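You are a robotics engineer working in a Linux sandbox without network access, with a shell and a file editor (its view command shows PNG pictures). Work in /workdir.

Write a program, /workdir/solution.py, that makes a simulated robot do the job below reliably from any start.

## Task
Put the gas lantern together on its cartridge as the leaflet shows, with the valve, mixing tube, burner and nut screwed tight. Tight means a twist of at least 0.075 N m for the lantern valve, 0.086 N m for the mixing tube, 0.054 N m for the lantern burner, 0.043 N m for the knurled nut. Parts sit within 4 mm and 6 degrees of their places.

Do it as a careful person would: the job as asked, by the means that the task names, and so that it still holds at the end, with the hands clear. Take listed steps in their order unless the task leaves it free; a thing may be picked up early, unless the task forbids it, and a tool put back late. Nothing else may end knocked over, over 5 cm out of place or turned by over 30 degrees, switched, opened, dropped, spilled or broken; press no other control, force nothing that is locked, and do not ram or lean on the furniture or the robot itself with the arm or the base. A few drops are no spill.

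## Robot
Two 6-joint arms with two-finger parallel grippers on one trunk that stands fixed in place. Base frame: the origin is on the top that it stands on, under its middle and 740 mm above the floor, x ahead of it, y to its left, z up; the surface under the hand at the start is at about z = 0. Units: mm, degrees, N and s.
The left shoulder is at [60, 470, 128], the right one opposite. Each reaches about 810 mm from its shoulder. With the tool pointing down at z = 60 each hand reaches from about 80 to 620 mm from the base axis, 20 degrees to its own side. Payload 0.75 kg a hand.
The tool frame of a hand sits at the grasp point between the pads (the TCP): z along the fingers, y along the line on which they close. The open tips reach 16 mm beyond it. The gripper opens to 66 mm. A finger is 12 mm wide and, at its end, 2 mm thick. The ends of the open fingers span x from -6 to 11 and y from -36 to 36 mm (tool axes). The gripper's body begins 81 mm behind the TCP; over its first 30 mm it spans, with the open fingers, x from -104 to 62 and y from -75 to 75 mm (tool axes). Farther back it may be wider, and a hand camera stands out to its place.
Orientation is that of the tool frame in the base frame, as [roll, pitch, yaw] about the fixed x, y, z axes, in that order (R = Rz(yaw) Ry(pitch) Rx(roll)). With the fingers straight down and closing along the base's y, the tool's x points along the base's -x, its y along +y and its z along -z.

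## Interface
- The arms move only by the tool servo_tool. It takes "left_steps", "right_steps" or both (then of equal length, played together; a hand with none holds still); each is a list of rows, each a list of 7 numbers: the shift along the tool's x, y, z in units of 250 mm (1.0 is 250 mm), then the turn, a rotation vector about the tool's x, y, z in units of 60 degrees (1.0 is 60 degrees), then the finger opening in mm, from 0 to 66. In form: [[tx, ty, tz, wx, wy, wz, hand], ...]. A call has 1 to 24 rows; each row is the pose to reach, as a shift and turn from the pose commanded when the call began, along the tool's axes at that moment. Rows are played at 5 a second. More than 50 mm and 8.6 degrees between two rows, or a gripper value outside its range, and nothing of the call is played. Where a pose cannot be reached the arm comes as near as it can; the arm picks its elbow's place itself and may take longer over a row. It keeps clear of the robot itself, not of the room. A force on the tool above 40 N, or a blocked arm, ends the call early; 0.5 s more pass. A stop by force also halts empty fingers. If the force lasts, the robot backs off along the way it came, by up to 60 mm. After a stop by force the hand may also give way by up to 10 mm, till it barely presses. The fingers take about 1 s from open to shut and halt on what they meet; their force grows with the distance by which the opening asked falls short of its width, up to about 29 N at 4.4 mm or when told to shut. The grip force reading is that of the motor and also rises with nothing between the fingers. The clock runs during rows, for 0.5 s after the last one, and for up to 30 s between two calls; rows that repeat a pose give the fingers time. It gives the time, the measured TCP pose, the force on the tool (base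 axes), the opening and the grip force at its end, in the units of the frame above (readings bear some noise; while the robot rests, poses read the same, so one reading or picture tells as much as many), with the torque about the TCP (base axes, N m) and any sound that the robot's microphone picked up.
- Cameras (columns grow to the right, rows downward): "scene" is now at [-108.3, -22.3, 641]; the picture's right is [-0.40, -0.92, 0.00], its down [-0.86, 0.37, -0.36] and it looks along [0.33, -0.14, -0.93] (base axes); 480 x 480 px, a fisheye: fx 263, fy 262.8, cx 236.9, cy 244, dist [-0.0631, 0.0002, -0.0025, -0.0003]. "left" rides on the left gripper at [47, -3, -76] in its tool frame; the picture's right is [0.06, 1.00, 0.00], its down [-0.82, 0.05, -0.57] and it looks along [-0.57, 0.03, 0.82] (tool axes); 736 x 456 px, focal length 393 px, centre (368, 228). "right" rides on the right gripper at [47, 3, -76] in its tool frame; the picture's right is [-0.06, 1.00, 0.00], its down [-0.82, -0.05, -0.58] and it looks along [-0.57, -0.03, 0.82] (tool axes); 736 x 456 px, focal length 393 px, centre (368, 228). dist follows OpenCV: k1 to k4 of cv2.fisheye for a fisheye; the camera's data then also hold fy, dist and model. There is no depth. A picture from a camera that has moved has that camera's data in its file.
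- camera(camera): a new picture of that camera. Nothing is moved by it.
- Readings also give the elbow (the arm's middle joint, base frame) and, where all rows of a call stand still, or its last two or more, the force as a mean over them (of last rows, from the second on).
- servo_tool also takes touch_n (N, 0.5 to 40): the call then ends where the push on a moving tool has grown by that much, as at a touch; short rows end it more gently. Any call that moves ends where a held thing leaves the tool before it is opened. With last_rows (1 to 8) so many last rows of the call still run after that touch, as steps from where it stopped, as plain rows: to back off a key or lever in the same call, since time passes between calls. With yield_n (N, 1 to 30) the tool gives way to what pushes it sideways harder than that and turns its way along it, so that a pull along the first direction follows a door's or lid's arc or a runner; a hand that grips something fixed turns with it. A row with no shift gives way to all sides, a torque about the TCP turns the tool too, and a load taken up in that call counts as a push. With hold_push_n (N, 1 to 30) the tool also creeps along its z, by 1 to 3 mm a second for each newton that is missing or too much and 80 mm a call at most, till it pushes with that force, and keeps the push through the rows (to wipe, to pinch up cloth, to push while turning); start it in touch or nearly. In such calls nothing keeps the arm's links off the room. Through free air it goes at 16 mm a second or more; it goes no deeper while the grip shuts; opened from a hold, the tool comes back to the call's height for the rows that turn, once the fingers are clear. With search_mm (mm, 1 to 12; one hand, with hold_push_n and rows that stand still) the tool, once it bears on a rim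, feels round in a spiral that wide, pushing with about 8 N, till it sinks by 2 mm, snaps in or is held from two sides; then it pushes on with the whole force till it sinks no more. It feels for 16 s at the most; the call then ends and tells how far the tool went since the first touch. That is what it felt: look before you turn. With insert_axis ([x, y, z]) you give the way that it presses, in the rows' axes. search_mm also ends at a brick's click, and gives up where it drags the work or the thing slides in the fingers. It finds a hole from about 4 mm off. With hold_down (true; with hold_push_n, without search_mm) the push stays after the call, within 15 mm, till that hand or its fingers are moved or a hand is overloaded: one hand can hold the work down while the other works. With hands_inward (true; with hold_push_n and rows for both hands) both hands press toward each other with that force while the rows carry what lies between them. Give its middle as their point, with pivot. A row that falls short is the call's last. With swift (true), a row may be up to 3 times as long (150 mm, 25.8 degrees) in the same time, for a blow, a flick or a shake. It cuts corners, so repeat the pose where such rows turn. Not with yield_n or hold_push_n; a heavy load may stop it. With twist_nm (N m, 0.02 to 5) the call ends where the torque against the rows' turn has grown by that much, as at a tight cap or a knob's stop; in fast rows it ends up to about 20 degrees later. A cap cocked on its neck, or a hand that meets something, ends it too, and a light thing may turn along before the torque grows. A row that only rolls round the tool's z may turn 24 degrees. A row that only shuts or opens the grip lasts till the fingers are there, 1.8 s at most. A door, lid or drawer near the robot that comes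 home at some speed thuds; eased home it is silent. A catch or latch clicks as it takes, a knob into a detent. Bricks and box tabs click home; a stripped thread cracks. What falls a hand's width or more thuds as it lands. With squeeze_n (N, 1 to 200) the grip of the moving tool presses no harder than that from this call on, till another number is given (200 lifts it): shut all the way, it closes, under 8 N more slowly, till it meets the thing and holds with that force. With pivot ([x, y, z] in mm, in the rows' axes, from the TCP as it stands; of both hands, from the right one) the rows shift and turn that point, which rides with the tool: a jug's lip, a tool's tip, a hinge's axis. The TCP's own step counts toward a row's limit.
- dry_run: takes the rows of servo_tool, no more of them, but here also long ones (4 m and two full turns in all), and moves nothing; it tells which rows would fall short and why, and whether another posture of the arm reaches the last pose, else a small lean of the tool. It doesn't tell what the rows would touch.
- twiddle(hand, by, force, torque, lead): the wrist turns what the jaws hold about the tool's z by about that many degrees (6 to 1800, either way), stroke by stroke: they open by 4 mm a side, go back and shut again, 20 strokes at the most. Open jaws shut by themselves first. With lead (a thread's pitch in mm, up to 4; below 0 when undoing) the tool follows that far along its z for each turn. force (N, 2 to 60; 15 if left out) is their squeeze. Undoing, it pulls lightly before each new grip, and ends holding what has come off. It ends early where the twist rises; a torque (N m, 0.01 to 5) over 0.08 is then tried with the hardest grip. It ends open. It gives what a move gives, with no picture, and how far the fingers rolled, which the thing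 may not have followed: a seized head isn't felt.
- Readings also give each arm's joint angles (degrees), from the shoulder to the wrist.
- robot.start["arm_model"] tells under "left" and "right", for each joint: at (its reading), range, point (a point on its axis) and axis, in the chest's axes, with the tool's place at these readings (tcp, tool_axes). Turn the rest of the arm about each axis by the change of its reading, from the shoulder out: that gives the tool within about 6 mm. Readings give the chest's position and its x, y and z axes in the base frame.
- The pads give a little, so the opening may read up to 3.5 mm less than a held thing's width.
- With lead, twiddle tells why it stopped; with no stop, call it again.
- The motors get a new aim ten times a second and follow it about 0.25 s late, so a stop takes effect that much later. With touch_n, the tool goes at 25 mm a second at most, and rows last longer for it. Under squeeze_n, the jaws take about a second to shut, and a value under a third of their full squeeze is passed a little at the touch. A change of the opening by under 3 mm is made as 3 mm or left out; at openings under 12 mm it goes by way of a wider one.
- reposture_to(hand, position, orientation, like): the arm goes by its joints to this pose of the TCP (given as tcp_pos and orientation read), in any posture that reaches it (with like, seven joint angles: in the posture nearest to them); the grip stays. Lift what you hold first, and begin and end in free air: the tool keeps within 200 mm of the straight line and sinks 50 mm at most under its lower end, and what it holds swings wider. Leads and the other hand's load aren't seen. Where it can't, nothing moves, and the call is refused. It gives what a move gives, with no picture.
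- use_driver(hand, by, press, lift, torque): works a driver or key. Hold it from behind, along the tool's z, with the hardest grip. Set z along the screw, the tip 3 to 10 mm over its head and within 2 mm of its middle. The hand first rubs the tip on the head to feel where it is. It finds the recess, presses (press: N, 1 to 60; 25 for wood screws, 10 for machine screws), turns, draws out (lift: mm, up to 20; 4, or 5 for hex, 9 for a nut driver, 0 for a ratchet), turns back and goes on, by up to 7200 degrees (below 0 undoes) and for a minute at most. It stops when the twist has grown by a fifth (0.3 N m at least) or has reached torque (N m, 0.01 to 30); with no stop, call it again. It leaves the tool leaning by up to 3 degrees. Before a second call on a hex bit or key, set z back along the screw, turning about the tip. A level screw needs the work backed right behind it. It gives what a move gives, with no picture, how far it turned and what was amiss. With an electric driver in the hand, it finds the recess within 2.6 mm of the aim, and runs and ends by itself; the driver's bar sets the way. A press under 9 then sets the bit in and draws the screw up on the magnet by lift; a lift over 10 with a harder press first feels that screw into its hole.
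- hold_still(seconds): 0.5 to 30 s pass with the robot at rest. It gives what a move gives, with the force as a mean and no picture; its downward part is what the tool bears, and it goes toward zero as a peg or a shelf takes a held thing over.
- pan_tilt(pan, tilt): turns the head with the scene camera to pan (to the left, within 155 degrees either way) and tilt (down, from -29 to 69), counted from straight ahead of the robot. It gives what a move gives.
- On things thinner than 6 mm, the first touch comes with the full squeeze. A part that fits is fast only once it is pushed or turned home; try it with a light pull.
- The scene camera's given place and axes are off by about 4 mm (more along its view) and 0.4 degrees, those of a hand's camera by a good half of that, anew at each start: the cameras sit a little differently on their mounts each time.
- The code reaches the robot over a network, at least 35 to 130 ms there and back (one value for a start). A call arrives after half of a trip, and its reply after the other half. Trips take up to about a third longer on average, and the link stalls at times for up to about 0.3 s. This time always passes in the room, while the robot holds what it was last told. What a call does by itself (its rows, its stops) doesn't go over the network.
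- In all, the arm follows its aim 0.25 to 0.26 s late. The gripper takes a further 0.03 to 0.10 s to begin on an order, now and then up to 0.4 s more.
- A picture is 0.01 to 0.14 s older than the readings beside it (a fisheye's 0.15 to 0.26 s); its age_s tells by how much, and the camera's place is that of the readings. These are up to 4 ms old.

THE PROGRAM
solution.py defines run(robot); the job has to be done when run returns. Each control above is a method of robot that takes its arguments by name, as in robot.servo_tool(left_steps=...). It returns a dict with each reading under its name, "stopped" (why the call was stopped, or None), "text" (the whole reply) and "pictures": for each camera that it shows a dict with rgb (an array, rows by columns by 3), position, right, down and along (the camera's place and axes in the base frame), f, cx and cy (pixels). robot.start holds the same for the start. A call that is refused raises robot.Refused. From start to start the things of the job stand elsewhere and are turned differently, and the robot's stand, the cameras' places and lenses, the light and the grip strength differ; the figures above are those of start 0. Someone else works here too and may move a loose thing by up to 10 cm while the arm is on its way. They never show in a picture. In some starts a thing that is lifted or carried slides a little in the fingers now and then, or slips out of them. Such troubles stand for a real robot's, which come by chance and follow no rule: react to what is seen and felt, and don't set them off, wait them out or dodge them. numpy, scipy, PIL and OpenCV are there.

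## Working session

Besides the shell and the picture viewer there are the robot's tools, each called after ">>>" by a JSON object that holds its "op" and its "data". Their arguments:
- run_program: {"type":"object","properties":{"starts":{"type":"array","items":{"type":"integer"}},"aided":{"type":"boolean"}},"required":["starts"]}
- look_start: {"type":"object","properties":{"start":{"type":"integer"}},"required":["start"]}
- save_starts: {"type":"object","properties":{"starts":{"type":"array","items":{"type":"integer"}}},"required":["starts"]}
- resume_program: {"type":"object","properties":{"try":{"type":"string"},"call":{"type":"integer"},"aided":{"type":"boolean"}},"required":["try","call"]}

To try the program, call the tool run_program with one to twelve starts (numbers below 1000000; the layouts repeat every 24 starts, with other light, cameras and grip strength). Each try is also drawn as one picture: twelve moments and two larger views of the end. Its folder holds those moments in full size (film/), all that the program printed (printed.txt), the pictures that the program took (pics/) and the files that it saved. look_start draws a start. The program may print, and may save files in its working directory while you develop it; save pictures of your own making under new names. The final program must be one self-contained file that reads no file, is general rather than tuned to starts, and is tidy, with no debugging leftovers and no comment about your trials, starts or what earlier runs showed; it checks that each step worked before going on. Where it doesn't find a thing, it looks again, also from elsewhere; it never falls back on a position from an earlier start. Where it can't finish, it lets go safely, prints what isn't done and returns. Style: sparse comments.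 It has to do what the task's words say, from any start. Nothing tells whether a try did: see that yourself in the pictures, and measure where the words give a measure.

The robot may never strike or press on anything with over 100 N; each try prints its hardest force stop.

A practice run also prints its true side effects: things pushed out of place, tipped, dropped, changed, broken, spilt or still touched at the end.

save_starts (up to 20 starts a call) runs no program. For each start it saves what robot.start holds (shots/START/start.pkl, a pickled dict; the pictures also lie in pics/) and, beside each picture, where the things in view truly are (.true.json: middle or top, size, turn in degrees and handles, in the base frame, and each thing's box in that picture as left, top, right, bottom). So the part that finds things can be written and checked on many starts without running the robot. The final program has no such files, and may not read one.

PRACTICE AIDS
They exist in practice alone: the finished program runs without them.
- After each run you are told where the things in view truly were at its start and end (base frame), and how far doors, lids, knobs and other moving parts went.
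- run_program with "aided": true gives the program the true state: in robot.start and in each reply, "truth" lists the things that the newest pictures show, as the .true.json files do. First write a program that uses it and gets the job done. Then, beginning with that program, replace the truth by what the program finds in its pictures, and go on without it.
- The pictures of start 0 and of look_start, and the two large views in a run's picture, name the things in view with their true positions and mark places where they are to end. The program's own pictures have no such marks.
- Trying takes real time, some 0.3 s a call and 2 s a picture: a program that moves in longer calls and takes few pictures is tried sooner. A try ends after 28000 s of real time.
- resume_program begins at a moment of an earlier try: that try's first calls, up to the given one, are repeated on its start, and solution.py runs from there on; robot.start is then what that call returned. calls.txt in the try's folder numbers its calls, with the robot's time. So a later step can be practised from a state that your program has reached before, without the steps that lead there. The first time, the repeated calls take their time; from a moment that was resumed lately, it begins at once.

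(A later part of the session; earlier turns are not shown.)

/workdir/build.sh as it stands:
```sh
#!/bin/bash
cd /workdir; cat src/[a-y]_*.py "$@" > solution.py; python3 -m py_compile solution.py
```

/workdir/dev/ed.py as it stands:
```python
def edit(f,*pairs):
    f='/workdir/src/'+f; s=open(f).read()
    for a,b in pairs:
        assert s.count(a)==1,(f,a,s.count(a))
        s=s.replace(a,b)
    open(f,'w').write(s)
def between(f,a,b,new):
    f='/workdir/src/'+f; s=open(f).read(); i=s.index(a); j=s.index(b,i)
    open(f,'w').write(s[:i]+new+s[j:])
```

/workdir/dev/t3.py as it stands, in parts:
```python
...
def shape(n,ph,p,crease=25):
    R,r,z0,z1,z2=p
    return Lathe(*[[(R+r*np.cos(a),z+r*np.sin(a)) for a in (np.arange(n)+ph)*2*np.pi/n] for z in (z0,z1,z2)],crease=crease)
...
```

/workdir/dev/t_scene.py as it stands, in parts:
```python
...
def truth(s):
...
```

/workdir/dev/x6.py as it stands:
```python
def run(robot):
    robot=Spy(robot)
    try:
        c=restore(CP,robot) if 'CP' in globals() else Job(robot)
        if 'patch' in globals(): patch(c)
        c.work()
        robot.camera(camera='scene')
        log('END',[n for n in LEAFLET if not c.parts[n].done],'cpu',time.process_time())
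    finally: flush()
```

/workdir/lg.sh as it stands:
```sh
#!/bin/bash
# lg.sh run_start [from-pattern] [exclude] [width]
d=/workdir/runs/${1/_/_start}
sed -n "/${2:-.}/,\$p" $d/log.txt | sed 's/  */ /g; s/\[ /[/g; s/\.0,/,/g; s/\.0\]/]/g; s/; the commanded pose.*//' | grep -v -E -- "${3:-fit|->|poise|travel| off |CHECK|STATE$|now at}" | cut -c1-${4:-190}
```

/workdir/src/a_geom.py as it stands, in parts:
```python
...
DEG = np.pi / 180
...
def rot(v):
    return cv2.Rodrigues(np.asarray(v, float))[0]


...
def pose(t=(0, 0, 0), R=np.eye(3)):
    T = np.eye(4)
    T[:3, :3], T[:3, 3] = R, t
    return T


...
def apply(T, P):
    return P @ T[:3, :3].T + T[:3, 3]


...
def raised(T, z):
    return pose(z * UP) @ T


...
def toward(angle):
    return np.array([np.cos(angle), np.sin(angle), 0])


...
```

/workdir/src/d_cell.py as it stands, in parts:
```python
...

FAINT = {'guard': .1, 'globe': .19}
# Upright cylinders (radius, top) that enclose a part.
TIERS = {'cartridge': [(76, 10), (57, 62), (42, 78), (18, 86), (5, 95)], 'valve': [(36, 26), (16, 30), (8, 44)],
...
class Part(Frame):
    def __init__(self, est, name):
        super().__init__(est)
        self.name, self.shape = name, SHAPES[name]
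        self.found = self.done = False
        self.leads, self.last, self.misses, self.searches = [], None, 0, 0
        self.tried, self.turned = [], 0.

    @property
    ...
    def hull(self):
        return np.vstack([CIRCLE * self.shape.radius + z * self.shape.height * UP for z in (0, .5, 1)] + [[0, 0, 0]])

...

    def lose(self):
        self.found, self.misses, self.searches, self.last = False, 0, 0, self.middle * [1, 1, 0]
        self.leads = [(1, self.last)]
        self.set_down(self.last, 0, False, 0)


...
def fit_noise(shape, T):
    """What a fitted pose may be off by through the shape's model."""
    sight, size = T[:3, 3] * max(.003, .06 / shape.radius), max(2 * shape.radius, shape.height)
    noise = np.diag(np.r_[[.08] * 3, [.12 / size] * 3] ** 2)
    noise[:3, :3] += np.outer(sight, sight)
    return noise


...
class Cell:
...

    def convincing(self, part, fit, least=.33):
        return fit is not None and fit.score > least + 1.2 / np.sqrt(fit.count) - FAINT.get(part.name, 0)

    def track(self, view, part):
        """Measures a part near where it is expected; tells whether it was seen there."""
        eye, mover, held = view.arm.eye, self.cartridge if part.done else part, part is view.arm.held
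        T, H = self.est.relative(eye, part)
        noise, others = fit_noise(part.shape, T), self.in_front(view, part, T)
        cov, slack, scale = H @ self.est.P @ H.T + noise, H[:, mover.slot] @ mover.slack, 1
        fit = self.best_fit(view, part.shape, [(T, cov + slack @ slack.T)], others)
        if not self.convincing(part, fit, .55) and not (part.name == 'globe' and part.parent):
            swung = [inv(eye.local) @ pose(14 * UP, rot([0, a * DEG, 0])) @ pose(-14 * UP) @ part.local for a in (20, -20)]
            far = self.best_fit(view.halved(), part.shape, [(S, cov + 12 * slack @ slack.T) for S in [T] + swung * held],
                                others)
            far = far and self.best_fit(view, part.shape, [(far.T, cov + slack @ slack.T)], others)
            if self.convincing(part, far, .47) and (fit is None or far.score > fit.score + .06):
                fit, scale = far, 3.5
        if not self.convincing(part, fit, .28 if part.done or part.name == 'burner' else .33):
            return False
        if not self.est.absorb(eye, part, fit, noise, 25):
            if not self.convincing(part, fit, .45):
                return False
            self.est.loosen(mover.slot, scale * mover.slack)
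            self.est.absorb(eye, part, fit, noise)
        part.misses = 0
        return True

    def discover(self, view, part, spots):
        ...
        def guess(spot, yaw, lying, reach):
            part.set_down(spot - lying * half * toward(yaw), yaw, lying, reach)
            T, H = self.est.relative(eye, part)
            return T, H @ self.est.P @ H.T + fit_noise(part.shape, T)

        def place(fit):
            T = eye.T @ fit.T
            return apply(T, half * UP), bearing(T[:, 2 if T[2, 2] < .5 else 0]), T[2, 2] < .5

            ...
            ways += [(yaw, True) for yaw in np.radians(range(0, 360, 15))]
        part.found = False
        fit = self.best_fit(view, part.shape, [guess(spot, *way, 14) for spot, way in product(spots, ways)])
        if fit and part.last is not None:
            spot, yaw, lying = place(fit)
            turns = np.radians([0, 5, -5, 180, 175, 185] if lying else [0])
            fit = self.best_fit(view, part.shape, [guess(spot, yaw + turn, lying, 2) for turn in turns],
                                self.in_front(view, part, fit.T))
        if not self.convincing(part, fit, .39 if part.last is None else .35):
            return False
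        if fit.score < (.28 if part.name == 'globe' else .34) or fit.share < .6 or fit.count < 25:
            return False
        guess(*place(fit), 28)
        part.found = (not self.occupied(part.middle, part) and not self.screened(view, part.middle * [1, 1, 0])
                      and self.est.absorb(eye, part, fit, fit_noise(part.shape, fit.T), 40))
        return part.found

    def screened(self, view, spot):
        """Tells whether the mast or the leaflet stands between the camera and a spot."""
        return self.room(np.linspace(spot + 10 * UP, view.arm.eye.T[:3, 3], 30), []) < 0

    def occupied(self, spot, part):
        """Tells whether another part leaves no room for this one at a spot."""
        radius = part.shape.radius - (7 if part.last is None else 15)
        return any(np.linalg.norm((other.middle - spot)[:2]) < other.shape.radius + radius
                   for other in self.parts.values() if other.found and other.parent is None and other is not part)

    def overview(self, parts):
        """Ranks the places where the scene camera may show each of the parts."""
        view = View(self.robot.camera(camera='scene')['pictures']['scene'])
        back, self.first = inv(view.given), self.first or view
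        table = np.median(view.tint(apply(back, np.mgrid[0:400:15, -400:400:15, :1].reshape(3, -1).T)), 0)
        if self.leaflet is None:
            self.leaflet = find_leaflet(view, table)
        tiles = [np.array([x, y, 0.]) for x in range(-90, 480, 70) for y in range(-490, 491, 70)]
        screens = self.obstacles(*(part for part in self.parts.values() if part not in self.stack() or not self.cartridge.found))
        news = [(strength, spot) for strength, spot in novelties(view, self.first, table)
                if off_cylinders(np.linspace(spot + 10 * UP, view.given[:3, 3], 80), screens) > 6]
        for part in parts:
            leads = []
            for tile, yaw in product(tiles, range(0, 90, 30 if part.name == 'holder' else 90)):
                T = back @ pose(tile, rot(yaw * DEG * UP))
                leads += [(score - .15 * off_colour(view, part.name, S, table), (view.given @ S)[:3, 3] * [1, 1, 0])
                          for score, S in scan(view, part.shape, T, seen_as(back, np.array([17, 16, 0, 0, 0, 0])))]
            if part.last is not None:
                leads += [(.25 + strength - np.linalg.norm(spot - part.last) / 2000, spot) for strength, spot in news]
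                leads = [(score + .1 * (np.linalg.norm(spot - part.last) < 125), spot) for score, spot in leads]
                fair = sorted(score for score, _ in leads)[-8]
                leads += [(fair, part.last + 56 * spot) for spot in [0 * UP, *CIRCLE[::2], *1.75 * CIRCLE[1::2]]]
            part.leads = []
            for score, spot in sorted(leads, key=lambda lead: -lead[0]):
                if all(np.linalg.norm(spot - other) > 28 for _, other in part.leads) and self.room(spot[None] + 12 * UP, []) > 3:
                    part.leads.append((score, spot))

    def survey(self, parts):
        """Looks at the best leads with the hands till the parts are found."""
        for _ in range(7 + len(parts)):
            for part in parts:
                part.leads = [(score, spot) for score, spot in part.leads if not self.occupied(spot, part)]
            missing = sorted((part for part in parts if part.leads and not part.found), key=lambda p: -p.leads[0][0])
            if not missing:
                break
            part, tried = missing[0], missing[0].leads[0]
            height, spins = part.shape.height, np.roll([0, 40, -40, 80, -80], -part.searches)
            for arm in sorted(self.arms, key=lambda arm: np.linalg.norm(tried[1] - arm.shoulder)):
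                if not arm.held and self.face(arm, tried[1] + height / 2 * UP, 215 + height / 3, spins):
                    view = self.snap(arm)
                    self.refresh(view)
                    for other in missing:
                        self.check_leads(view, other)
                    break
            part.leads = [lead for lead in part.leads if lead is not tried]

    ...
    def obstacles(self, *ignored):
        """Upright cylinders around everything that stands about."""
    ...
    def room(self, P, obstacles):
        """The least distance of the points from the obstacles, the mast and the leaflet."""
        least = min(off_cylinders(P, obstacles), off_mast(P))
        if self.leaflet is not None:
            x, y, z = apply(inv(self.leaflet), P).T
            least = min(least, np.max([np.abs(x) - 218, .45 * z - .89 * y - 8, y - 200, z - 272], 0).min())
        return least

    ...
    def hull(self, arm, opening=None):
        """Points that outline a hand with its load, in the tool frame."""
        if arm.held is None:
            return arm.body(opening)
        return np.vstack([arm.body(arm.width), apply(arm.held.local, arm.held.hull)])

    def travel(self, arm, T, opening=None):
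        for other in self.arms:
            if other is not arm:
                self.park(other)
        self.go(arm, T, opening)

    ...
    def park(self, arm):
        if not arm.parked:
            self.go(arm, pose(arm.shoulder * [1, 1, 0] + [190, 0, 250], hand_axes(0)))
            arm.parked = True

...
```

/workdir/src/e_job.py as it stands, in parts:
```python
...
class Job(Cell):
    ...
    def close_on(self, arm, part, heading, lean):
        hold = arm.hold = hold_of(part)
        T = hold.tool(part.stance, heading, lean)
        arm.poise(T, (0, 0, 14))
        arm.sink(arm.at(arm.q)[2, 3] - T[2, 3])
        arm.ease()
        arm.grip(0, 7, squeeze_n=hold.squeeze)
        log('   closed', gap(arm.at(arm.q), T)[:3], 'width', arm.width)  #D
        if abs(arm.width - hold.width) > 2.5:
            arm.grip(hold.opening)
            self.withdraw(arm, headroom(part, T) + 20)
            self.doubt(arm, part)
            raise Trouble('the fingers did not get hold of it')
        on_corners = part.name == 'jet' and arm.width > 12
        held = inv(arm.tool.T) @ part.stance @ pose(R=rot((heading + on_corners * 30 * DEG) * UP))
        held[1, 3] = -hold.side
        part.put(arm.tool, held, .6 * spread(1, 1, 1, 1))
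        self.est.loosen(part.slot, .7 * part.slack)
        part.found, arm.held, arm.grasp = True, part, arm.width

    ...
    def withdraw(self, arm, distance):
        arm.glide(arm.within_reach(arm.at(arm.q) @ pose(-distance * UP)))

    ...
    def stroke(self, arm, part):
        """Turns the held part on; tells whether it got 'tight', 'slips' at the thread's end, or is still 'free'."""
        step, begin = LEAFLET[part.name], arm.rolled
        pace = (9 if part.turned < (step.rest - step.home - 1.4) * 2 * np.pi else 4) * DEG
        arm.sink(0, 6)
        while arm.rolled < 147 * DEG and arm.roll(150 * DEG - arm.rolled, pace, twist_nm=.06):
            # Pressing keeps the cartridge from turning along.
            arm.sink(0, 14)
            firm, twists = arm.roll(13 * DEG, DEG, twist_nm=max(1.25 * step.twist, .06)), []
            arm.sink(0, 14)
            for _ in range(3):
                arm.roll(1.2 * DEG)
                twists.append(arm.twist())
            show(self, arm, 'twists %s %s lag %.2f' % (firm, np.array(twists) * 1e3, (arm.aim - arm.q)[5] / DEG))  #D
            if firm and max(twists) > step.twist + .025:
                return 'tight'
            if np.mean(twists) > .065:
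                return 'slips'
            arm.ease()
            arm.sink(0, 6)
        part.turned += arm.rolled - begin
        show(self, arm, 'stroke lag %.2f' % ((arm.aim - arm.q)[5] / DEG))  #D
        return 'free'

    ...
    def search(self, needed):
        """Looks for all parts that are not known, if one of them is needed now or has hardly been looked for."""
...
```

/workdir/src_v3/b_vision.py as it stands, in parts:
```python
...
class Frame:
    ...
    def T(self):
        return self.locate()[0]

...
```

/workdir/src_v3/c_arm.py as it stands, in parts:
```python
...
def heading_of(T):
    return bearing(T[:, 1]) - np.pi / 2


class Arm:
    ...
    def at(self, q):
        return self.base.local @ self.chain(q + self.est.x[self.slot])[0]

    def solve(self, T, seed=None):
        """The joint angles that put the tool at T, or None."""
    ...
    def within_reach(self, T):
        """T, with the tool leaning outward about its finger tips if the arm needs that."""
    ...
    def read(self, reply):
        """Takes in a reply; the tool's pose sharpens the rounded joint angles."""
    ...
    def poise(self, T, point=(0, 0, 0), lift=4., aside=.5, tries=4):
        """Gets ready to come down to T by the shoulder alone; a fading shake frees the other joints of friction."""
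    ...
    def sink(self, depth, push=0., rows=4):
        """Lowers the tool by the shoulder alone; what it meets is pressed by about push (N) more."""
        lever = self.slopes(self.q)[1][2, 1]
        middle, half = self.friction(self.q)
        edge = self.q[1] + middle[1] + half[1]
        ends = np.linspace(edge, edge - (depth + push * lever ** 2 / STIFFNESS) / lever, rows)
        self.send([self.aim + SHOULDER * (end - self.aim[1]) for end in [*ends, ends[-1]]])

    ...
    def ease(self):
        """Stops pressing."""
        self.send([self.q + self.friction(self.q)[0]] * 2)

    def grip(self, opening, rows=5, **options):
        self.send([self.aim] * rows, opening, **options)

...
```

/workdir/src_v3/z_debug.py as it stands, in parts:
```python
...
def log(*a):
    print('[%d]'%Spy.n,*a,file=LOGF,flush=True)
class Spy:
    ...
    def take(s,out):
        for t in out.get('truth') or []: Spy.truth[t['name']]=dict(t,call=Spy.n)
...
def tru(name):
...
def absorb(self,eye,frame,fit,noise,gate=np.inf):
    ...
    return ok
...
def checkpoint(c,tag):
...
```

```bash
cd /workdir; grep -E "fit tube|STATE|TROUBLE|GONE|-> tube|REPLY.*left the" runs/027_start21/log.txt | cut -c1-150 | head -60
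```

```text
[22]    fit tube score 0.24 n 99 share 0.85 d 323 (0.1s)
[25]    fit tube score 0.70 n 159 share 1.00 d 226 (0.1s)
[27]    fit tube score 0.40 n 140 share 1.00 d 248 (0.1s)
[29]    fit tube score 0.40 n 125 share 1.00 d 281 (0.1s)
[31]    fit tube score 0.28 n 118 share 1.00 d 301 (0.0s)
[34]    fit tube score 0.32 n 103 share 1.00 d 341 (0.1s)
[36]    fit tube score 0.34 n 97 share 1.00 d 367 (0.1s)
[38]    fit tube score 0.33 n 118 share 1.00 d 297 (0.0s)
[40]    fit tube score 0.23 n 133 share 1.00 d 255 (0.1s)
[42]    fit tube score 0.25 n 136 share 1.00 d 255 (0.0s)
[44]    fit tube score 0.27 n 123 share 0.98 d 296 (0.1s)
[48]    fit tube score 0.32 n 137 share 1.00 d 258 (0.1s)
[52]    fit tube score 0.29 n 138 share 1.00 d 258 (0.0s)
[54]    fit tube score 0.24 n 115 share 1.00 d 320 (0.2s)
[59]    fit tube score 0.37 n 92 share 0.83 d 316 (0.2s)
[64]    fit tube score 0.29 n 139 share 1.00 d 258 (0.1s)
[69]    fit tube score 0.23 n 138 share 1.00 d 260 (0.2s)
[72]    fit tube score 0.21 n 149 share 1.00 d 243 (0.1s)
[74] STATE tube MISSING T([281.0, 71.0] z[0.0, 55.0] y-99.0 t0 @74) nut WRONG [284.97  66.91] T([149.0, -241.0] z[0.0, 20.0] y-85.0 t0 @74)
[155]    fit tube score 0.38 n 58 share 0.50 d 314 (0.1s)
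[157]    fit tube score 0.29 n 134 share 1.00 d 256 (0.1s)
[159]    fit tube score 0.23 n 135 share 1.00 d 256 (0.0s)
[161]    fit tube score 0.25 n 134 share 1.00 d 255 (0.0s)
[163]    fit tube score 0.29 n 132 share 1.00 d 256 (0.1s)
[165]    fit tube score 0.31 n 137 share 1.00 d 264 (0.2s)
[167]    fit tube score 0.26 n 113 share 1.00 d 305 (0.1s)
[169]    fit tube score 0.40 n 47 share 0.43 d 329 (0.1s)
[169] STATE tube MISSING T([281.0, 71.0] z[0.0, 55.0] y-99.0 t0 @169) nut WRONG [286.07  67.16] T([149.0, -241.0] z[0.0, 20.0] y-85.0 t0 @169)
[244]    fit tube score 0.33 n 105 share 1.00 d 330 (0.1s)
[246]    fit tube score 0.29 n 135 share 1.00 d 260 (0.0s)
[248]    fit tube score 0.24 n 130 share 1.00 d 261 (0.0s)
[250]    fit tube score 0.28 n 128 share 1.00 d 273 (0.0s)
[252]    fit tube score 0.29 n 106 share 1.00 d 345 (0.1s)
[254]    fit tube score 0.27 n 136 share 1.00 d 260 (0.0s)
[257]    fit tube score 0.29 n 122 share 1.00 d 289 (0.2s)
[262]    fit tube score 0.34 n 138 share 1.00 d 264 (0.1s)
[262] STATE tube MISSING T([281.0, 71.0] z[0.0, 55.0] y-99.0 t0 @262) nut WRONG [285.05  66.84] T([149.0, -241.0] z[0.0, 20.0] y-85.0 t0 @262)
[262] TROUBLE tube it was not found < assemble mount w [65.7, 65.9]
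[269]    fit tube score 0.32 n 140 share 1.00 d 253 (0.1s)
[271]    fit tube score 0.28 n 137 share 1.00 d 253 (0.0s)
[273]    fit tube score 0.30 n 142 share 1.00 d 253 (0.0s)
[276]    fit tube score 0.28 n 137 share 1.00 d 259 (0.0s)
[279]    fit tube score 0.27 n 144 share 1.00 d 254 (0.0s)
[281]    fit tube score 0.29 n 122 share 1.00 d 291 (0.2s)
[284]    fit tube score 0.27 n 165 share 1.00 d 228 (0.2s)
[289]    fit tube score 0.20 n 149 share 1.00 d 246 (0.2s)
[289] STATE tube MISSING T([281.0, 71.0] z[0.0, 55.0] y-99.0 t0 @289) nut WRONG [284.97  66.77] T([149.0, -241.0] z[0.0, 20.0] y-85.0 t0 @289)
[289] TROUBLE tube it was not found < assemble mount w [65.7, 65.9]
[294]    fit tube score 0.32 n 112 share 1.00 d 314 (0.1s)
[296]    fit tube score 0.25 n 134 share 1.00 d 261 (0.0s)
[298]    fit tube score 0.24 n 136 share 1.00 d 259 (0.0s)
[300]    fit tube score 0.23 n 137 share 1.00 d 260 (0.0s)
[302]    fit tube score 0.24 n 134 share 1.00 d 260 (0.0s)
[304]    fit tube score 0.31 n 98 share 1.00 d 354 (0.1s)
[306]    fit tube score 0.25 n 164 share 1.00 d 228 (0.1s)
[311]    fit tube score 0.36 n 98 share 1.00 d 354 (0.2s)
[311] STATE tube MISSING T([281.0, 71.0] z[0.0, 55.0] y-99.0 t0 @311) nut WRONG [284.92  66.78] T([149.0, -241.0] z[0.0, 20.0] y-85.0 t0 @311)
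[311] TROUBLE tube it was not found < assemble mount w [65.7, 65.9]
[317]    fit tube score 0.35 n 112 share 1.00 d 315 (0.1s)
[319]    fit tube score 0.27 n 134 share 1.00 d 258 (0.0s)
```

```bash
cd /workdir && for r in 2 10 6; do echo == $r; grep -B7 -E "TROUBLE" runs/027_start$r/log.txt | sed 's/  */ /g' | cut -c1-170; done
```

```text
== 2
[125] CHECKPOINT valve
[125] plan jet 42.8 right [ 0. 120.1 77.9] 
[125] travel spare 2 via 0
[127] travel spare 6 via 1
[130] fit holder score 0.52 n 226 share 1.00 d 180 (0.1s)
[130] fit holder score 0.53 n 229 share 1.00 d 181 (0.0s)
[130] -> holder False surprise 72.4 moved [0. 0. 0.] [0. 0. 0.]
[131] TROUBLE jet it is not where it was < assemble mount take straddle w [30.0, 26.1]
== 10
[128] inspect [ 0.2 -0.14 0.38] [0.25 0.01] T([139.0, -100.0] z[86.0, 130.0] y100.0 t0 @128) T([121.0, -101.0] z[0.0, 95.0] y90.0 t0 @128)
[128] CHECKPOINT valve
[128] plan jet 43.4 right [ 0. 390.48 79.27] 
[128] travel spare -0 via 1
[130] fit holder score 0.43 n 205 share 0.94 d 173 (0.1s)
[130] fit holder score 0.44 n 242 share 0.98 d 175 (0.0s)
[130] -> holder False surprise 40.7 moved [0. 0. 0.] [0. 0. 0.]
[131] TROUBLE jet it is not where it was < assemble mount take straddle w [66.0, 26.0]
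--
[136] -> holder True surprise 0.1 moved [0.05 0.03 0.05] [-0. 0. -0.]
[136] STATE holder WRONG [ 455.4 -315.14] T([27.0, -228.0] z[0.0, 12.0] y78.0 t0 @136)
[136] plan jet 43.3 right [ 0. 390.49 79.27] 
[136] travel spare 14 via 0
[138] fit holder score 0.49 n 194 share 0.90 d 172 (0.1s)
[138] fit holder score 0.43 n 233 share 0.97 d 176 (0.0s)
[138] -> holder False surprise 128.4 moved [0. 0. 0.] [0. 0. 0.]
[139] TROUBLE jet it is not where it was < assemble mount take straddle w [66.0, 26.0]
--
[557] fit nut score 0.79 n 95 share 0.59 d 103 (0.1s)
[557] -> nut True surprise 0.1 moved [-0.06 -0.11 0.29] [ 0.27 -0.23 -0. ]
[557] held True [ 0.47 -0. 17.63] [0.26 0.17] width 25.0 T([321.0, -10.0] z[37.0, 57.0] y52.0 t0 @557)
[557] CHECKPOINT nut_held
[557] vantage 0.99 [ -7.23 -37.2 0. ]
[557] travel spare -4 via 2
[558] REPLY servo_tool stopped in row 6 (right hand): the held thing left the tool; the commanded pose is now the []
[558] TROUBLE nut stopped in row 6 (right hand): the held thing left the tool; the commanded pose is now the measured one < assemble mount lower travel go follow send w [
== 6
[718] poise [ 1. -0.14 -1.69] [ 0.09 0.1 -0.35 0.05 0.25 0.08]
[721] closed [-0.39 -1.79 -9.29] width 34.4
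[724] fit hood score 0.72 n 293 share 0.77 d 155 (0.1s)
[724] -> hood True surprise 21.2 moved [-0.82 -0.07 -0.03] [ 0. 0.04 -0. ]
[724] fit nut score 0.74 n 126 share 1.00 d 129 (0.0s)
[724] -> nut True surprise 24.8 moved [0.5 0.05 0.22] [-0.03 0.19 0. ]
[724] inspect [0.5 0.04 1.8 ] [ 0.34 -0.45] T([170.0, 1.0] z[250.0, 270.0] y65.0 t0 @724) T([179.0, 1.0] z[0.0, 95.0] y-89.0 t0 @724)
[724] TROUBLE nut the fingers did not get hold of it < assemble mount screw close_on w [40.3, 40.0]
```

```bash
cd /workdir && sed -n '/^\[22\]/,/^\[27\]/p' runs/027_start21/log.txt | sed 's/  */ /g' | cut -c1-150 | head -60; echo; grep -E "holder|STATE" runs/027_start10/log.txt | sed 's/  */ /g' | cut -c1-150 | head -40; echo; grep -E "holder|STATE" runs/027_start2/log.txt | sed 's/  */ /g' | cut -c1-150 | head -30
```

```text
[22] fit hood score 0.77 n 312 share 1.00 d 238 (0.2s)
[22] -> hood True surprise 0.6 moved [ 0.02 -0.11 -0.4 ] [ 0.03 -0.06 -0.02]
[22] fit nut score 0.41 n 49 share 1.00 d 341 (0.0s)
[22] fit valve score 0.35 n 182 share 1.00 d 238 (0.1s)
[22] fit tube score 0.24 n 99 share 0.85 d 323 (0.1s)
[22] fit holder score 0.43 n 156 share 1.00 d 274 (0.7s)
[22] fit mantle score 0.37 n 84 share 1.00 d 321 (0.1s)
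[22] fit burner score 0.57 n 21 share 0.13 d 268 (0.1s)
[22] fit shield score 0.15 n 138 share 1.00 d 371 (0.0s)
[22] fit guard score 0.16 n 684 share 0.92 d 364 (0.1s)
[22] travel spare 13 via 0
[23] travel spare 14 via 0
[25] fit nut score 0.54 n 69 share 1.00 d 229 (0.1s)
[25] -> nut True surprise 0.1 moved [ 0.06 -0.1 0.09] [-0.01 -0.01 -0. ]
[25] fit valve score 0.28 n 191 share 1.00 d 227 (0.1s)
[25] fit tube score 0.70 n 159 share 1.00 d 226 (0.1s)
[25] fit holder score 0.26 n 175 share 1.00 d 229 (1.2s)
[25] fit seat score 0.15 n 455 share 1.00 d 316 (0.0s)
[25] fit mantle score 0.37 n 117 share 1.00 d 226 (0.1s)
[25] fit burner score 0.60 n 123 share 0.69 d 256 (0.1s)
[25] -> burner True surprise 0.2 moved [0.13 0.09 0.1 ] [0.05 0.01 0.01]
[25] fit shield score 0.21 n 223 share 1.00 d 233 (0.1s)
[25] fit guard score 0.23 n 912 share 1.00 d 330 (0.1s)
[25] travel spare 24 via 0
[27] fit cartridge score 0.68 n 342 share 0.90 d 370 (0.1s)

[24] fit holder score 0.42 n 111 share 1.00 d 386 (0.8s)
[27] fit holder score 0.46 n 175 share 0.97 d 242 (1.3s)
[29] fit holder score 0.54 n 152 share 1.00 d 284 (1.1s)
[29] -> holder True surprise 1.1 moved [0.41 0.14 0.42] [ 0.02 -0.07 -0.07]
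[42] STATE holder WRONG [ 393.25 -333.81] T([27.0, -228.0] z[0.0, 12.0] y78.0 t0 @42)
[130] fit holder score 0.43 n 205 share 0.94 d 173 (0.1s)
[130] fit holder score 0.44 n 242 share 0.98 d 175 (0.0s)
[130] -> holder False surprise 40.7 moved [0. 0. 0.] [0. 0. 0.]
[136] fit holder score 0.51 n 188 share 1.00 d 234 (2.2s)
[136] fit holder score 0.51 n 187 share 1.00 d 234 (0.0s)
[136] -> holder True surprise 0.1 moved [0.05 0.03 0.05] [-0. 0. -0.]
[136] STATE holder WRONG [ 455.4 -315.14] T([27.0, -228.0] z[0.0, 12.0] y78.0 t0 @136)
[138] fit holder score 0.49 n 194 share 0.90 d 172 (0.1s)
[138] fit holder score 0.43 n 233 share 0.97 d 176 (0.0s)
[138] -> holder False surprise 128.4 moved [0. 0. 0.] [0. 0. 0.]
[144] fit holder score 0.78 n 174 share 1.00 d 238 (0.3s)
[144] fit holder score 0.78 n 173 share 1.00 d 238 (0.0s)
[144] -> holder True surprise 0.1 moved [-0.01 0.04 0.03] [0. 0.02 0. ]
[144] STATE
[146] fit holder score 0.68 n 196 share 0.91 d 172 (0.1s)
[146] -> holder True surprise 1.1 moved [-0.18 -0.15 0.11] [-0. 0.01 -0.03]
[148] fit holder score 0.70 n 277 share 0.86 d 133 (0.1s)
[148] -> holder True surprise 0.3 moved [-0.06 0.02 0.03] [-0.02 -0. -0.02]
[209] fit holder score 0.71 n 148 share 0.74 d 217 (0.0s)
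[209] -> holder True surprise 22.1 moved [-0.09 -0.51 -0.26] [-0.05 0.01 0.03]
[292] fit holder score 0.66 n 141 share 0.89 d 264 (0.0s)
[292] -> holder True surprise 17.4 moved [-0.1 -0.5 -0.03] [-0.05 -0.01 0. ]
[566] STATE

[22] fit holder score 0.49 n 176 share 1.00 d 253 (1.6s)
[22] -> holder True surprise 0.5 moved [ 0.18 -0.07 -0.34] [ 0.03 -0.05 0. ]
[44] STATE holder WRONG [ -93.03 -167.48] T([190.0, 199.0] z[0.0, 12.0] y-101.0 t0 @44)
[130] fit holder score 0.52 n 226 share 1.00 d 180 (0.1s)
[130] fit holder score 0.53 n 229 share 1.00 d 181 (0.0s)
[130] -> holder False surprise 72.4 moved [0. 0. 0.] [0. 0. 0.]
[137] fit holder score 0.80 n 189 share 1.00 d 236 (0.4s)
[137] fit holder score 0.80 n 189 share 1.00 d 236 (0.0s)
[137] -> holder True surprise 0.1 moved [ 0.04 -0.06 0.06] [ 0.01 -0.01 0. ]
[137] STATE
[139] fit holder score 0.75 n 214 share 0.98 d 174 (0.1s)
[139] -> holder True surprise 0.6 moved [-0.11 0.13 0.07] [ 0.01 0.02 -0. ]
[141] fit holder score 0.72 n 263 share 0.90 d 137 (0.1s)
[141] -> holder True surprise 0.9 moved [-0.05 0.07 0.12] [ 0.01 0.03 -0.01]
[282] fit holder score 0.68 n 141 share 1.00 d 289 (0.0s)
[282] -> holder True surprise 8.5 moved [ 0.11 -0.61 0.44] [-0.06 0. -0. ]
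[374] fit holder score 0.67 n 126 share 0.75 d 255 (0.0s)
[374] -> holder True surprise 4.0 moved [ 0.04 -0.11 0.45] [-0.01 -0.03 0.01]
```

```bash
cd /workdir && sed -n '/plan nut/,$p' runs/027_start6/log.txt | grep -E "poise|closed|stroke|twists|rests" | sed 's/  */ /g' | cut -c1-150 | head -50; for r in 026_start4 026_start12 026_start1 027_start2 027_start10 027_start6; do grep closed runs/$r/log.txt | sed 's/\[ */[/g; s/ *\]/]/g' | awk '{printf "%s ", $5} END {print ""}' | tr -d ']'; done
```

```text
[583] poise [-2.06 -0.31 0.11] [-0.11 0. 0.12 -0.65 -0.12 -0.03]
[584] poise [-0.69 1.48 0.59] [-0. -0.03 0.12 -0.07 0.21 0.08]
[585] poise [-1.28 0.26 0.43] [-0.23 -0.03 0.09 0.08 -0.1 -0.18]
[586] poise [0.72 0.5 0.45] [ 0.14 -0.02 0.12 -0.08 -0.1 0.07]
[589] closed [-0.55 1.2 0.67] width 25.2
[598] poise [-0.65 0.14 -4.57] [-0.19 0.34 -0.84 0.25 0.54 -0.24]
[599] poise [0.11 0.63 2. ] [ 0.08 0.13 0.34 -0.18 -0.05 -0.05]
[600] poise [ 0.53 -0.75 1.57] [ 0.12 0.1 0.32 -0.08 -0.37 0.07]
[601] poise [0.11 0.64 1.77] [-0.11 0.06 0.3 0.22 -0.02 -0.05]
[605] poise [-0.5 -0.18 -3.07] [-0.03 0.09 -0.55 -0.05 0.28 0.04]
[606] poise [ 0.49 -0.25 0.39] [ 0.12 0.01 0.08 -0.13 -0.09 0.17]
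[607] poise [ 0.72 -0.38 0.34] [ 0.11 -0.02 0.07 -0.04 -0.1 0.16]
[608] poise [-0.81 0.32 1.25] [-0.25 -0.03 0.23 0.34 -0.12 -0.36]
[611] rests foot [ 0.74 0.15 256.16] lag1 0.2 q6 -0.9 Mz 0.0 w 25.2
[621] poise [ 1.75 -0.04 -2.41] [ 0.25 -0.13 -0.51 -0.13 0.32 0.3 ]
[622] poise [ 0.83 -0.61 -1.51] [ 0.05 -0.19 -0.32 0.07 0.33 -0. ]
[623] poise [-0.43 0.77 3.17] [-0.02 -0.26 0.67 -0.02 -0.49 -0. ]
[624] poise [ 0.25 -1.54 -5.68] [-0.01 0.08 -1.21 -0.02 0.86 -0.01]
[627] closed [ 0.5 -1.4 -4.53] width 24.8
[629] stroke lag -0.21 foot [ 0.48 -1.48 256.41] lag1 1.0 q6 -149.8 Mz 0.0 w 24.8
[634] poise [-0.6 0.36 0.65] [-0.09 -0.25 0.14 0.08 -0.19 0.02]
[635] poise [0.07 0.3 2.59] [ 0. -0.04 0.55 0.04 -0.29 0.01]
[638] closed [ 0.17 -0.81 2.94] width 24.8
[641] stroke lag -0.09 foot [ 0.34 0.19 254.63] lag1 1.7 q6 -149.9 Mz 0.03 w 24.8
[646] poise [ 0.15 -0.58 -1.85] [ 0.05 -0.18 -0.39 -0.13 0.31 -0.03]
[647] poise [0.45 0.77 0.03] [ 0.05 0.14 0.01 0.06 -0.17 -0.03]
[648] poise [0.07 0.37 1.45] [ 0.01 0.09 0.31 0.03 -0.21 0.09]
[651] closed [ 0.26 -0.38 -1.5 ] width 25.2
[654] stroke lag -0.11 foot [ 0.14 -0.05 254.33] lag1 0.6 q6 -149.9 Mz 0.03 w 25.2
[659] poise [-1.61 -0.25 3.91] [-0.21 0.04 0.82 0.05 -0.38 -0.29]
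[660] poise [ 1.25 -1.06 -4.22] [ 0.13 0.07 -0.89 -0.04 0.7 0.2 ]
[661] poise [0.48 1.02 0.03] [ 0.11 0.02 0.01 -0.08 -0.24 0.19]
[662] poise [-0.76 -0.43 2.9 ] [-0.08 -0.03 0.61 -0.05 -0.19 -0.2 ]
[665] closed [-0.09 -0.27 -4.43] width 24.4
[668] stroke lag -0.33 foot [ 0.4 -0.51 253.47] lag1 -0.4 q6 -149.7 Mz 0.0 w 24.4
[673] poise [-0.31 0.31 -2.14] [-0.09 0.74 -0.45 0.16 0.08 -0.04]
[674] poise [0.41 0.31 1.99] [ 0.08 0.22 0.42 -0.06 -0.23 -0.01]
[675] poise [-0.26 0.56 3.95] [ 0.01 -0.71 0.83 -0.06 -0.51 0.06]
[676] poise [ 0.88 -0.47 -3.63] [ 0.12 -0.16 -0.77 -0.07 0.48 0.1 ]
[679] closed [-0.26 -0.36 2.23] width 25.2
[682] stroke lag -0.21 foot [ 0.61 -0.12 252.04] lag1 0.7 q6 -149.9 Mz 0.04 w 24.8
[687] poise [0.14 0.1 0.13] [-0.04 -0.8 0.03 0.14 -0.03 -0.13]
[688] poise [-0.47 -0.47 -0.73] [-0.09 -0.53 -0.15 0.05 0.15 -0.02]
[689] poise [0.01 0.65 2.08] [ 0.04 0.04 0.44 -0.06 -0.35 0.02]
[690] poise [ 0.05 -0.08 1.13] [ 0.03 0.07 0.24 -0.07 -0.08 0.01]
[693] closed [ 0.09 -0.12 -1.69] width 25.2
[696] stroke lag -0.19 foot [ 0.78 -0.25 251.38] lag1 0.0 q6 -149.8 Mz 0.01 w 24.8
[701] poise [-0. -0.52 -3.43] [ 0.01 0.87 -0.72 -0.05 0.43 -0.02]
[702] poise [0.08 0.61 3.66] [-0.01 0.55 0.76 0.08 -0.49 0.02]
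[703] poise [ 0.06 0.1 -0.15] [ 0.06 -0.4 -0.03 -0.12 -0.01 0.24]
0.1 1.24 -1.08 -0.01 -1.05 1.57 -0.44 1.3 1.32 3.21 -0.73 0.07 -1.87 -2.9 -0.24 0.81 1.71 0.74 0.54 -0.44 -0.87 5.17 -0.77 0.98 3.78 -0.47 -2.7 1.35 0.08 
0.62 2.43 0.74 1.16 0.93 0.67 -0.18 1.47 -0.56 1.03 0.97 -1.1 2.2 -1.02 0.27 1.17 -1.16 3.26 0.05 -0.94 -0.67 -0.67 0.83 -2.71 -3.77 -0.61 1.64 0.48 -0.23 -4.58 
-0.07 0.8 2.36 1.64 -0.4 -0.43 -0.08 1.71 2.87 0.31 1.25 0.83 1.36 0.48 0.06 0.09 0.24 -0.26 -0.07 -0.17 2.39 -1.75 -2.22 0.61 -2.82 -0.67 3.27 2.88 
0.54 3.35 1.87 1.58 0.77 0.82 -0.08 2.68 1.29 1.04 -1.18 0.46 1.5 0.56 -0.6 1.52 0.62 0.46 -0.34 1.21 -0.03 2.69 2.49 2.04 -0.37 3.88 0.92 1.99 
0.36 0.59 1.39 0.56 -1.4 -0.05 0.21 0.23 1.67 -0.59 -0.85 0.21 1.49 0.24 -0.58 0.9 -2.03 0.97 1.68 -1.58 3.12 -0.71 1.46 1.22 0.74 0.14 -0.01 0.32 -1.05 
-0.16 -2.87 3.49 1.07 1.49 -0.72 -1.12 1.25 1.71 -1.38 2.44 0.2 0.11 0.25 1.52 -0.79 -1.39 -2.25 1.81 0.18 0.67 -4.53 2.94 -1.5 -4.43 2.23 -1.69 -4.07 -9.29 -2.23 
```

```bash
cd /workdir && cat > dev/t6.py <<'E'
import re,glob,sys,collections
acc=collections.defaultdict(list); rej=collections.defaultdict(list)
for f in sorted(glob.glob('runs/0%s_start*/log.txt'%(sys.argv[1] if len(sys.argv)>1 else '2[3-9]'))):
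    L=open(f).read().split('\n'); end=next((i for i,l in enumerate(L) if 'STATE' in l),None)
    if end is None: continue
    wrong=re.findall(r'(\w+) WRONG',L[end]); found=set()
    for i,l in enumerate(L[:end]):
        m=re.search(r'fit (\w+) score ([\d.]+) n (\d+) share ([\d.]+) d (\d+)',l)
        if not m or m[1] in found: continue
        n=m[1]; s=float(m[2]); k=int(m[3]); z=s-1.2/k**.5
        if '-> %s True'%n in L[i+1]:
            found.add(n); acc[n].append('%.2f%s'%(z,'!' if n in wrong else ''))
        elif float(m[4])>.6 and k>24: rej[n].append(round(z,2))
for n in acc: print(n,' '.join(sorted(acc[n])),'| rejected',sorted(rej[n])[::-1][:7])
E
python3 dev/t6.py
```

```text
cartridge 0.66 0.66 0.66 0.66 0.67 0.68 0.68 0.69 0.69 0.69 0.69 0.70 0.70 0.70 0.71 0.72 0.72 0.73 | rejected []
nut 0.40! 0.50 0.51 0.51 0.57 0.58 0.59 0.60 0.60 0.61 0.61 0.61 0.62 0.63 0.65 0.67 0.67 0.69 | rejected [0.42, 0.3, 0.24, 0.22, 0.21, 0.2, 0.13]
shield 0.44 0.45 0.48 0.53 0.54 0.55 0.56 0.57 0.57 0.57 0.57 0.57 0.58 0.58 0.61 0.61 0.62 0.62 | rejected [0.45, 0.43, 0.42, 0.26, 0.22, 0.22, 0.17]
hood 0.61 0.62 0.62 0.68 0.68 0.69 0.69 0.69 0.69 0.69 0.70 0.70 0.70 0.70 0.70 0.70 0.71 0.71 | rejected [0.2, 0.18, 0.18, 0.18, 0.15, 0.14, 0.14]
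valve 0.59 0.59 0.61 0.62 0.62 0.63 0.63 0.64 0.65 0.67 0.69 0.69 0.69 0.70 0.70 0.72 0.72 0.73 | rejected [0.29, 0.29, 0.28, 0.27, 0.27, 0.27, 0.26]
holder 0.40! 0.44! 0.60 0.60 0.60 0.62 0.65 0.66 0.67 0.67 0.67 0.68 0.68 0.69 0.69 0.70 0.71 0.71 | rejected [0.44, 0.37, 0.36, 0.36, 0.35, 0.35, 0.34]
mantle 0.54 0.54 0.54 0.56 0.57 0.57 0.58 0.58 0.59 0.59 0.59 0.60 0.60 0.61 0.61 0.62 0.62 0.63 | rejected [0.29, 0.29, 0.28, 0.27, 0.26, 0.26, 0.26]
tube 0.50 0.53 0.55 0.56 0.57 0.57 0.57 0.59 0.60 0.60 0.61 0.61 0.63 0.63 0.66 0.69 0.71 | rejected [0.6, 0.33, 0.3, 0.3, 0.3, 0.29, 0.28]
seat 0.68 0.69 0.69 0.70 0.71 0.71 0.71 0.71 0.72 0.73 0.73 0.73 0.73 0.73 0.74 0.75 0.75 0.75 | rejected [0.3, 0.26, 0.24, 0.22, 0.22, 0.22, 0.21]
burner 0.47 0.48 0.49 0.49 0.50 0.51 0.52 0.54 0.54 0.54 0.55 0.58 0.58 0.58 0.58 0.58 0.60 | rejected [0.47, 0.46, 0.45, 0.44, 0.28, 0.26, 0.26]
guard 0.40 0.42 0.42 0.43 0.45 0.47 0.47 0.48 0.48 0.49 0.50 0.51 0.52 0.52 0.54 0.54 0.54 0.55 | rejected [0.23, 0.22, 0.21, 0.21, 0.2, 0.2, 0.2]
globe 0.30 0.31 0.31 0.31 0.32 0.32 0.32 0.34 0.35 0.35 0.36 0.36 0.36 0.38 0.39 0.44 | rejected [0.29, 0.29, 0.26, 0.25, 0.25, 0.24, 0.24]
```

```bash
cd /workdir && python3 - <<'E'
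exec(open('dev/ed.py').read())
edit('d_cell.py',
("""FAINT = {'guard': .1, 'globe': .19}
""","""FAINT = ('guard', 'globe')
# What is added to a fit's score: faint edges score low, straight ones are met by chance.
ALLOWANCE = {'guard': .1, 'globe': .19, 'burner': .05, 'holder': -.12}
"""),
("""        self.tried, self.turned = [], 0.
""","""        self.tried, self.turned, self.likeness = [], 0., 0.
"""),
("""    def lose(self):
""","""    def shown_by(self, fit):
        \"\"\"How surely a fit shows this part.\"\"\"
        return 0. if fit is None else fit.score - 1.2 / np.sqrt(fit.count) + ALLOWANCE.get(self.name, 0)

    def lose(self):
"""),
("""    def convincing(self, part, fit, least=.33):
        return fit is not None and fit.score > least + 1.2 / np.sqrt(fit.count) - FAINT.get(part.name, 0)

""",""),
("if not self.convincing(part, fit, .55) and not","if part.shown_by(fit) < .55 and not"),
("if self.convincing(part, far, .47) and (fit","if part.shown_by(far) > .47 and (fit"),
("if not self.convincing(part, fit, .28 if part.done or part.name == 'burner' else .33):","if part.shown_by(fit) < (.28 if part.done else .33):"),
("if not self.convincing(part, fit, .45):","if part.shown_by(fit) < .45:"),
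("""                part.leads = [(score, spot) for score, spot in part.leads if not self.occupied(spot, part)]
""","""                part.leads = [(score, spot) for score, spot in part.leads
                              if all(other.likeness < .5 for other in self.rivals(spot, part))]
"""),
)
between('d_cell.py',"        if not self.convincing(part, fit, .39","    def screened","""        part.likeness = part.shown_by(fit)
        if part.likeness < max(.46 - .05 * part.searches, .37) or fit.score < .28 or fit.share < .6 or fit.count < 25:
            return False
        guess(*place(fit), 28)
        rivals = self.rivals(part.middle, part)
        if any(other.likeness > part.likeness for other in rivals) or self.screened(view, part.middle * [1, 1, 0]):
            return False
        part.found = self.est.absorb(eye, part, fit, fit_noise(part.shape, fit.T), 40)
        for other in rivals:
            other.found = not part.found
        return part.found

""")
between('d_cell.py',"    def occupied","    def overview","""    def rivals(self, spot, part):
        \"\"\"The other parts on the table that leave no room for this one at a spot.\"\"\"
        radius = part.shape.radius - (7 if part.last is None else 15)
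        return [other for other in self.parts.values() if other.found and other.parent is None and other is not part
                and np.linalg.norm((other.middle - spot)[:2]) < other.shape.radius + radius]

""")
edit('e_job.py',("""        arm.poise(T, (0, 0, 14))
        arm.sink(arm.at(arm.q)[2, 3] - T[2, 3])
        arm.ease()
""","""        for _ in range(3):
            arm.poise(T, (0, 0, 14))
            arm.sink(arm.at(arm.q)[2, 3] - T[2, 3])
            arm.ease()
            if abs(arm.at(arm.q)[2, 3] - T[2, 3]) < 3.5:
                break
"""))
E
grep -n "convincing\|occupied\|FAINT" src/*.py; ./build.sh src/z_debug.py dev/x6.py; sed -n '/^\[558\]/,/^\[585\]/p' runs/027_start10/log.txt | grep -v -E "poise|travel" | sed 's/  */ /g' | cut -c1-170 | head -40
```

```text
src/d_cell.py:5:FAINT = ('guard', 'globe')
src/e_job.py:142:                  if part is self.cartridge or part.done and part.name not in FAINT]
src/e_job.py:267:        if not (held or part.name in FAINT):
src/e_job.py:307:        part.put(self.cartridge, pose(foot, rot(bearing(T[:, 0]) * UP)), spread(1.2 if part.name in FAINT else .3, 1.5, .6))
[558] REPLY servo_tool stopped in row 6 (right hand): the held thing left the tool; the commanded pose is now the []
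[559] truth T([327.0, -7.0] z[0.0, 20.0] y44.0 t0 @559) T([122.0, -102.0] z[0.0, 95.0] y91.0 t0 @559)
[566] fit nut score 0.82 n 67 share 1.00 d 235 (1.3s)
[566] fit nut score 0.82 n 67 share 1.00 d 235 (0.0s)
[566] -> nut True surprise 0.0 moved [0.02 0.03 0.01] [0. 0. 0.]
[566] STATE
[566] plan nut 34.8 right [ 0. 60.11 79. ] 
[568] fit nut score 0.78 n 95 share 1.00 d 166 (0.1s)
[568] -> nut True surprise 0.7 moved [-0.07 -0.19 0.04] [-0.01 0.01 -0. ]
[570] fit nut score 0.73 n 129 share 1.00 d 127 (0.1s)
[570] -> nut True surprise 0.9 moved [ 0.01 -0.08 0.09] [ 0. -0.01 0. ]
[578] closed [0.97 1.38 3.12] width 24.7
[581] fit nut score 0.78 n 97 share 0.63 d 107 (0.1s)
[581] -> nut True surprise 0.3 moved [-0.07 -0.2 0.48] [ 0.3 -0.13 -0. ]
[581] held True [ 2.06 -0.03 22.13] [-0.13 0.26] width 24.7 T([327.0, -9.0] z[37.0, 57.0] y44.0 t0 @581)
[581] CHECKPOINT nut_held
[581] vantage 0.97 [-82.89 1.45 0. ]
[583] fit nut score 0.80 n 95 share 0.62 d 107 (0.1s)
[583] -> nut True surprise 0.1 moved [-0.03 -0.03 0.09] [ 0. 0.01 -0. ]
[583] fit hood score 0.71 n 339 share 0.79 d 180 (0.1s)
[583] -> hood True surprise 2.4 moved [ 0.33 0.26 -0.03] [ 0.11 -0.1 -0. ]
[583] fit seat score 0.62 n 208 share 0.86 d 276 (0.1s)
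[583] fit seat score 0.63 n 206 share 0.85 d 276 (0.1s)
[583] -> seat True surprise 3.2 moved [-0.05 0.52 0.01] [0.01 0. 0. ]
[583] fit burner score 0.66 n 35 share 1.00 d 231 (0.1s)
[583] fit burner score 0.66 n 35 share 1.00 d 231 (0.0s)
[583] -> burner True surprise 0.3 moved [-0.02 -0.03 -0.02] [ 0.02 -0. -0. ]
[583] vantage True True foot [-82.35 2.35 276.09] lag1 -1.9 q6 11.8 Mz 0.02 w 24.7 in [ 2.1 -0.01 22.03] [-0.14 0.25] T([48.0, -98.0] z[275.0, 295.0] y63.0 t0 @583)
[586] fit nut score 0.74 n 95 share 0.61 d 106 (0.1s)
[586] -> nut True surprise 0.1 moved [-0.03 -0.05 0.04] [-0.02 -0.01 -0. ]
[586] fit hood score 0.73 n 241 share 0.64 d 147 (0.1s)
[586] -> hood True surprise 2.5 moved [-0.27 -0.15 -0.02] [0.04 0.02 0. ]
[590] gate foot [ 0.51 0.7 256.48] lag1 0.3 q6 -1.0 Mz 0.03 w 24.7
[591] fit nut score 0.67 n 97 share 0.62 d 107 (0.1s)
[591] fit nut score 0.56 n 79 share 0.68 d 114 (0.0s)
[591] -> nut True surprise 1.3 moved [ 0. -0.04 -0.35] [ 0.12 -0.03 0. ]
[591] fit hood score 0.77 n 263 share 0.61 d 137 (0.1s)
[591] -> hood False surprise 124.2 moved [0. 0. 0.] [0. 0. 0.]
[591] -> hood True surprise 1.3 moved [0.32 2.21 0.02] [-0.02 0.01 0.01]
[592] rests foot [ 0.28 -1.66 256.08] lag1 0.3 q6 -1.0 Mz 0.03 w 24.7
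```

```bash
cd /workdir && for r in 2 10 6; do ./lg.sh 027_$r . "fit|->|poise|travel| off |CHECK|STATE$|now at|closed|vantage|stroke|REPLY.*torque|plan|held True" 140 | grep -E "gate|twists|rests" | awk '{ if ($2=="gate") g++; else if ($2=="rests") {printf "g%d ", g; g=0} else printf "%s ", $3 $4 "," $5 "," $6} END {print ""}'; done
```

```text
g1 True[101.16,129.86,135.36] g1 g2 g2 True[170.08,111.48,141.88] g2 True[82.36,59.9,42.85] g1 g2 g2 g4 g1 g1 True[72.67,31.42,62.98] 
g1 True[107.14,76.84,111.78] g1 g2 g2 True[108.82,124.34,148.95] g1 True[62.22,121.69,129.56] g1 g2 g2 g1 g1 g1 True[60.96,80.39,81.4 
g1 True[53.56,182.69,192.65] g3 g2 g3 True[155.23,211.78,198.61] g1 True[113.53,114.34,102.83] g1 g2 g3 g2 g1 g2 True[112.22,237.75,226.09] 
```

```bash
cd /workdir && cat > dev/x9.py <<'E'
def topple(c,part,tilt):
    arm=c.take(part); lean=part.tried[-1][1]; here=heading_of(arm.at(arm.q)); name=part.name
    T=arm.at(arm.q); S=arm.within_reach(raised(T,25))
    if tilt:
        turn=(-70 if lean>=29*DEG else 55)*DEG
        for shift in ([0,0,0],[30,0,0],[0,30,0],[0,-30,0],[-30,0,0]) if name!='jet' else ([50,-30,0],[-50,-30,0],[0,-55,0],[0,55,0]):
            mid=part.middle
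            U=pose(mid+shift)@pose(R=rot(-turn*toward(here+np.pi/2)))@pose(-mid)@T
            U=raised(U,10-apply(U,c.hull(arm))[:,2].min())
            if arm.solve(U) is not None and c.room(apply(U,c.hull(arm)),c.obstacles())>3: S=U; break
        else: log('no room to topple',name)
    c.travel(arm,S); arm.held=None; part.lose(); part.tried=[]; arm.grip(min(arm.hold.opening+10,66)); c.withdraw(arm,70); c.park(arm)
    c.robot.camera(camera='scene'); log('TOPPLED',name,tru(name)); checkpoint(c,'toppled_'+name)
def patch(c):
    x=round(Spy.truth['gas cartridge']['centre'][1]) if 'gas cartridge' in Spy.truth else 0
    key=int(abs(Spy.truth['lantern valve']['centre'][0])) if 'lantern valve' in Spy.truth else 0
    todo=PLANS.get(key,PLANS[None]); log('EXPERIMENT',key,todo)
    mount=Job.mount
    def m(self,part):
        if part.name in todo and part.last is None:
            self.search([self.cartridge,part]); topple(self,part,todo[part.name])
        mount(self,part)
    Job.mount=m
PLANS={55:dict(valve=1,tube=1,burner=1,mantle=1,nut=1), 232:dict(valve=0,jet=0,seat=0,tube=0,burner=0,mantle=0,guard=0,globe=0,shield=0,hood=0,nut=0),
       None:dict(tube=1,guard=1,globe=1,mantle=1)}
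E
./build.sh src/z_debug.py dev/x9.py dev/x6.py
```

```text
(no output)
```

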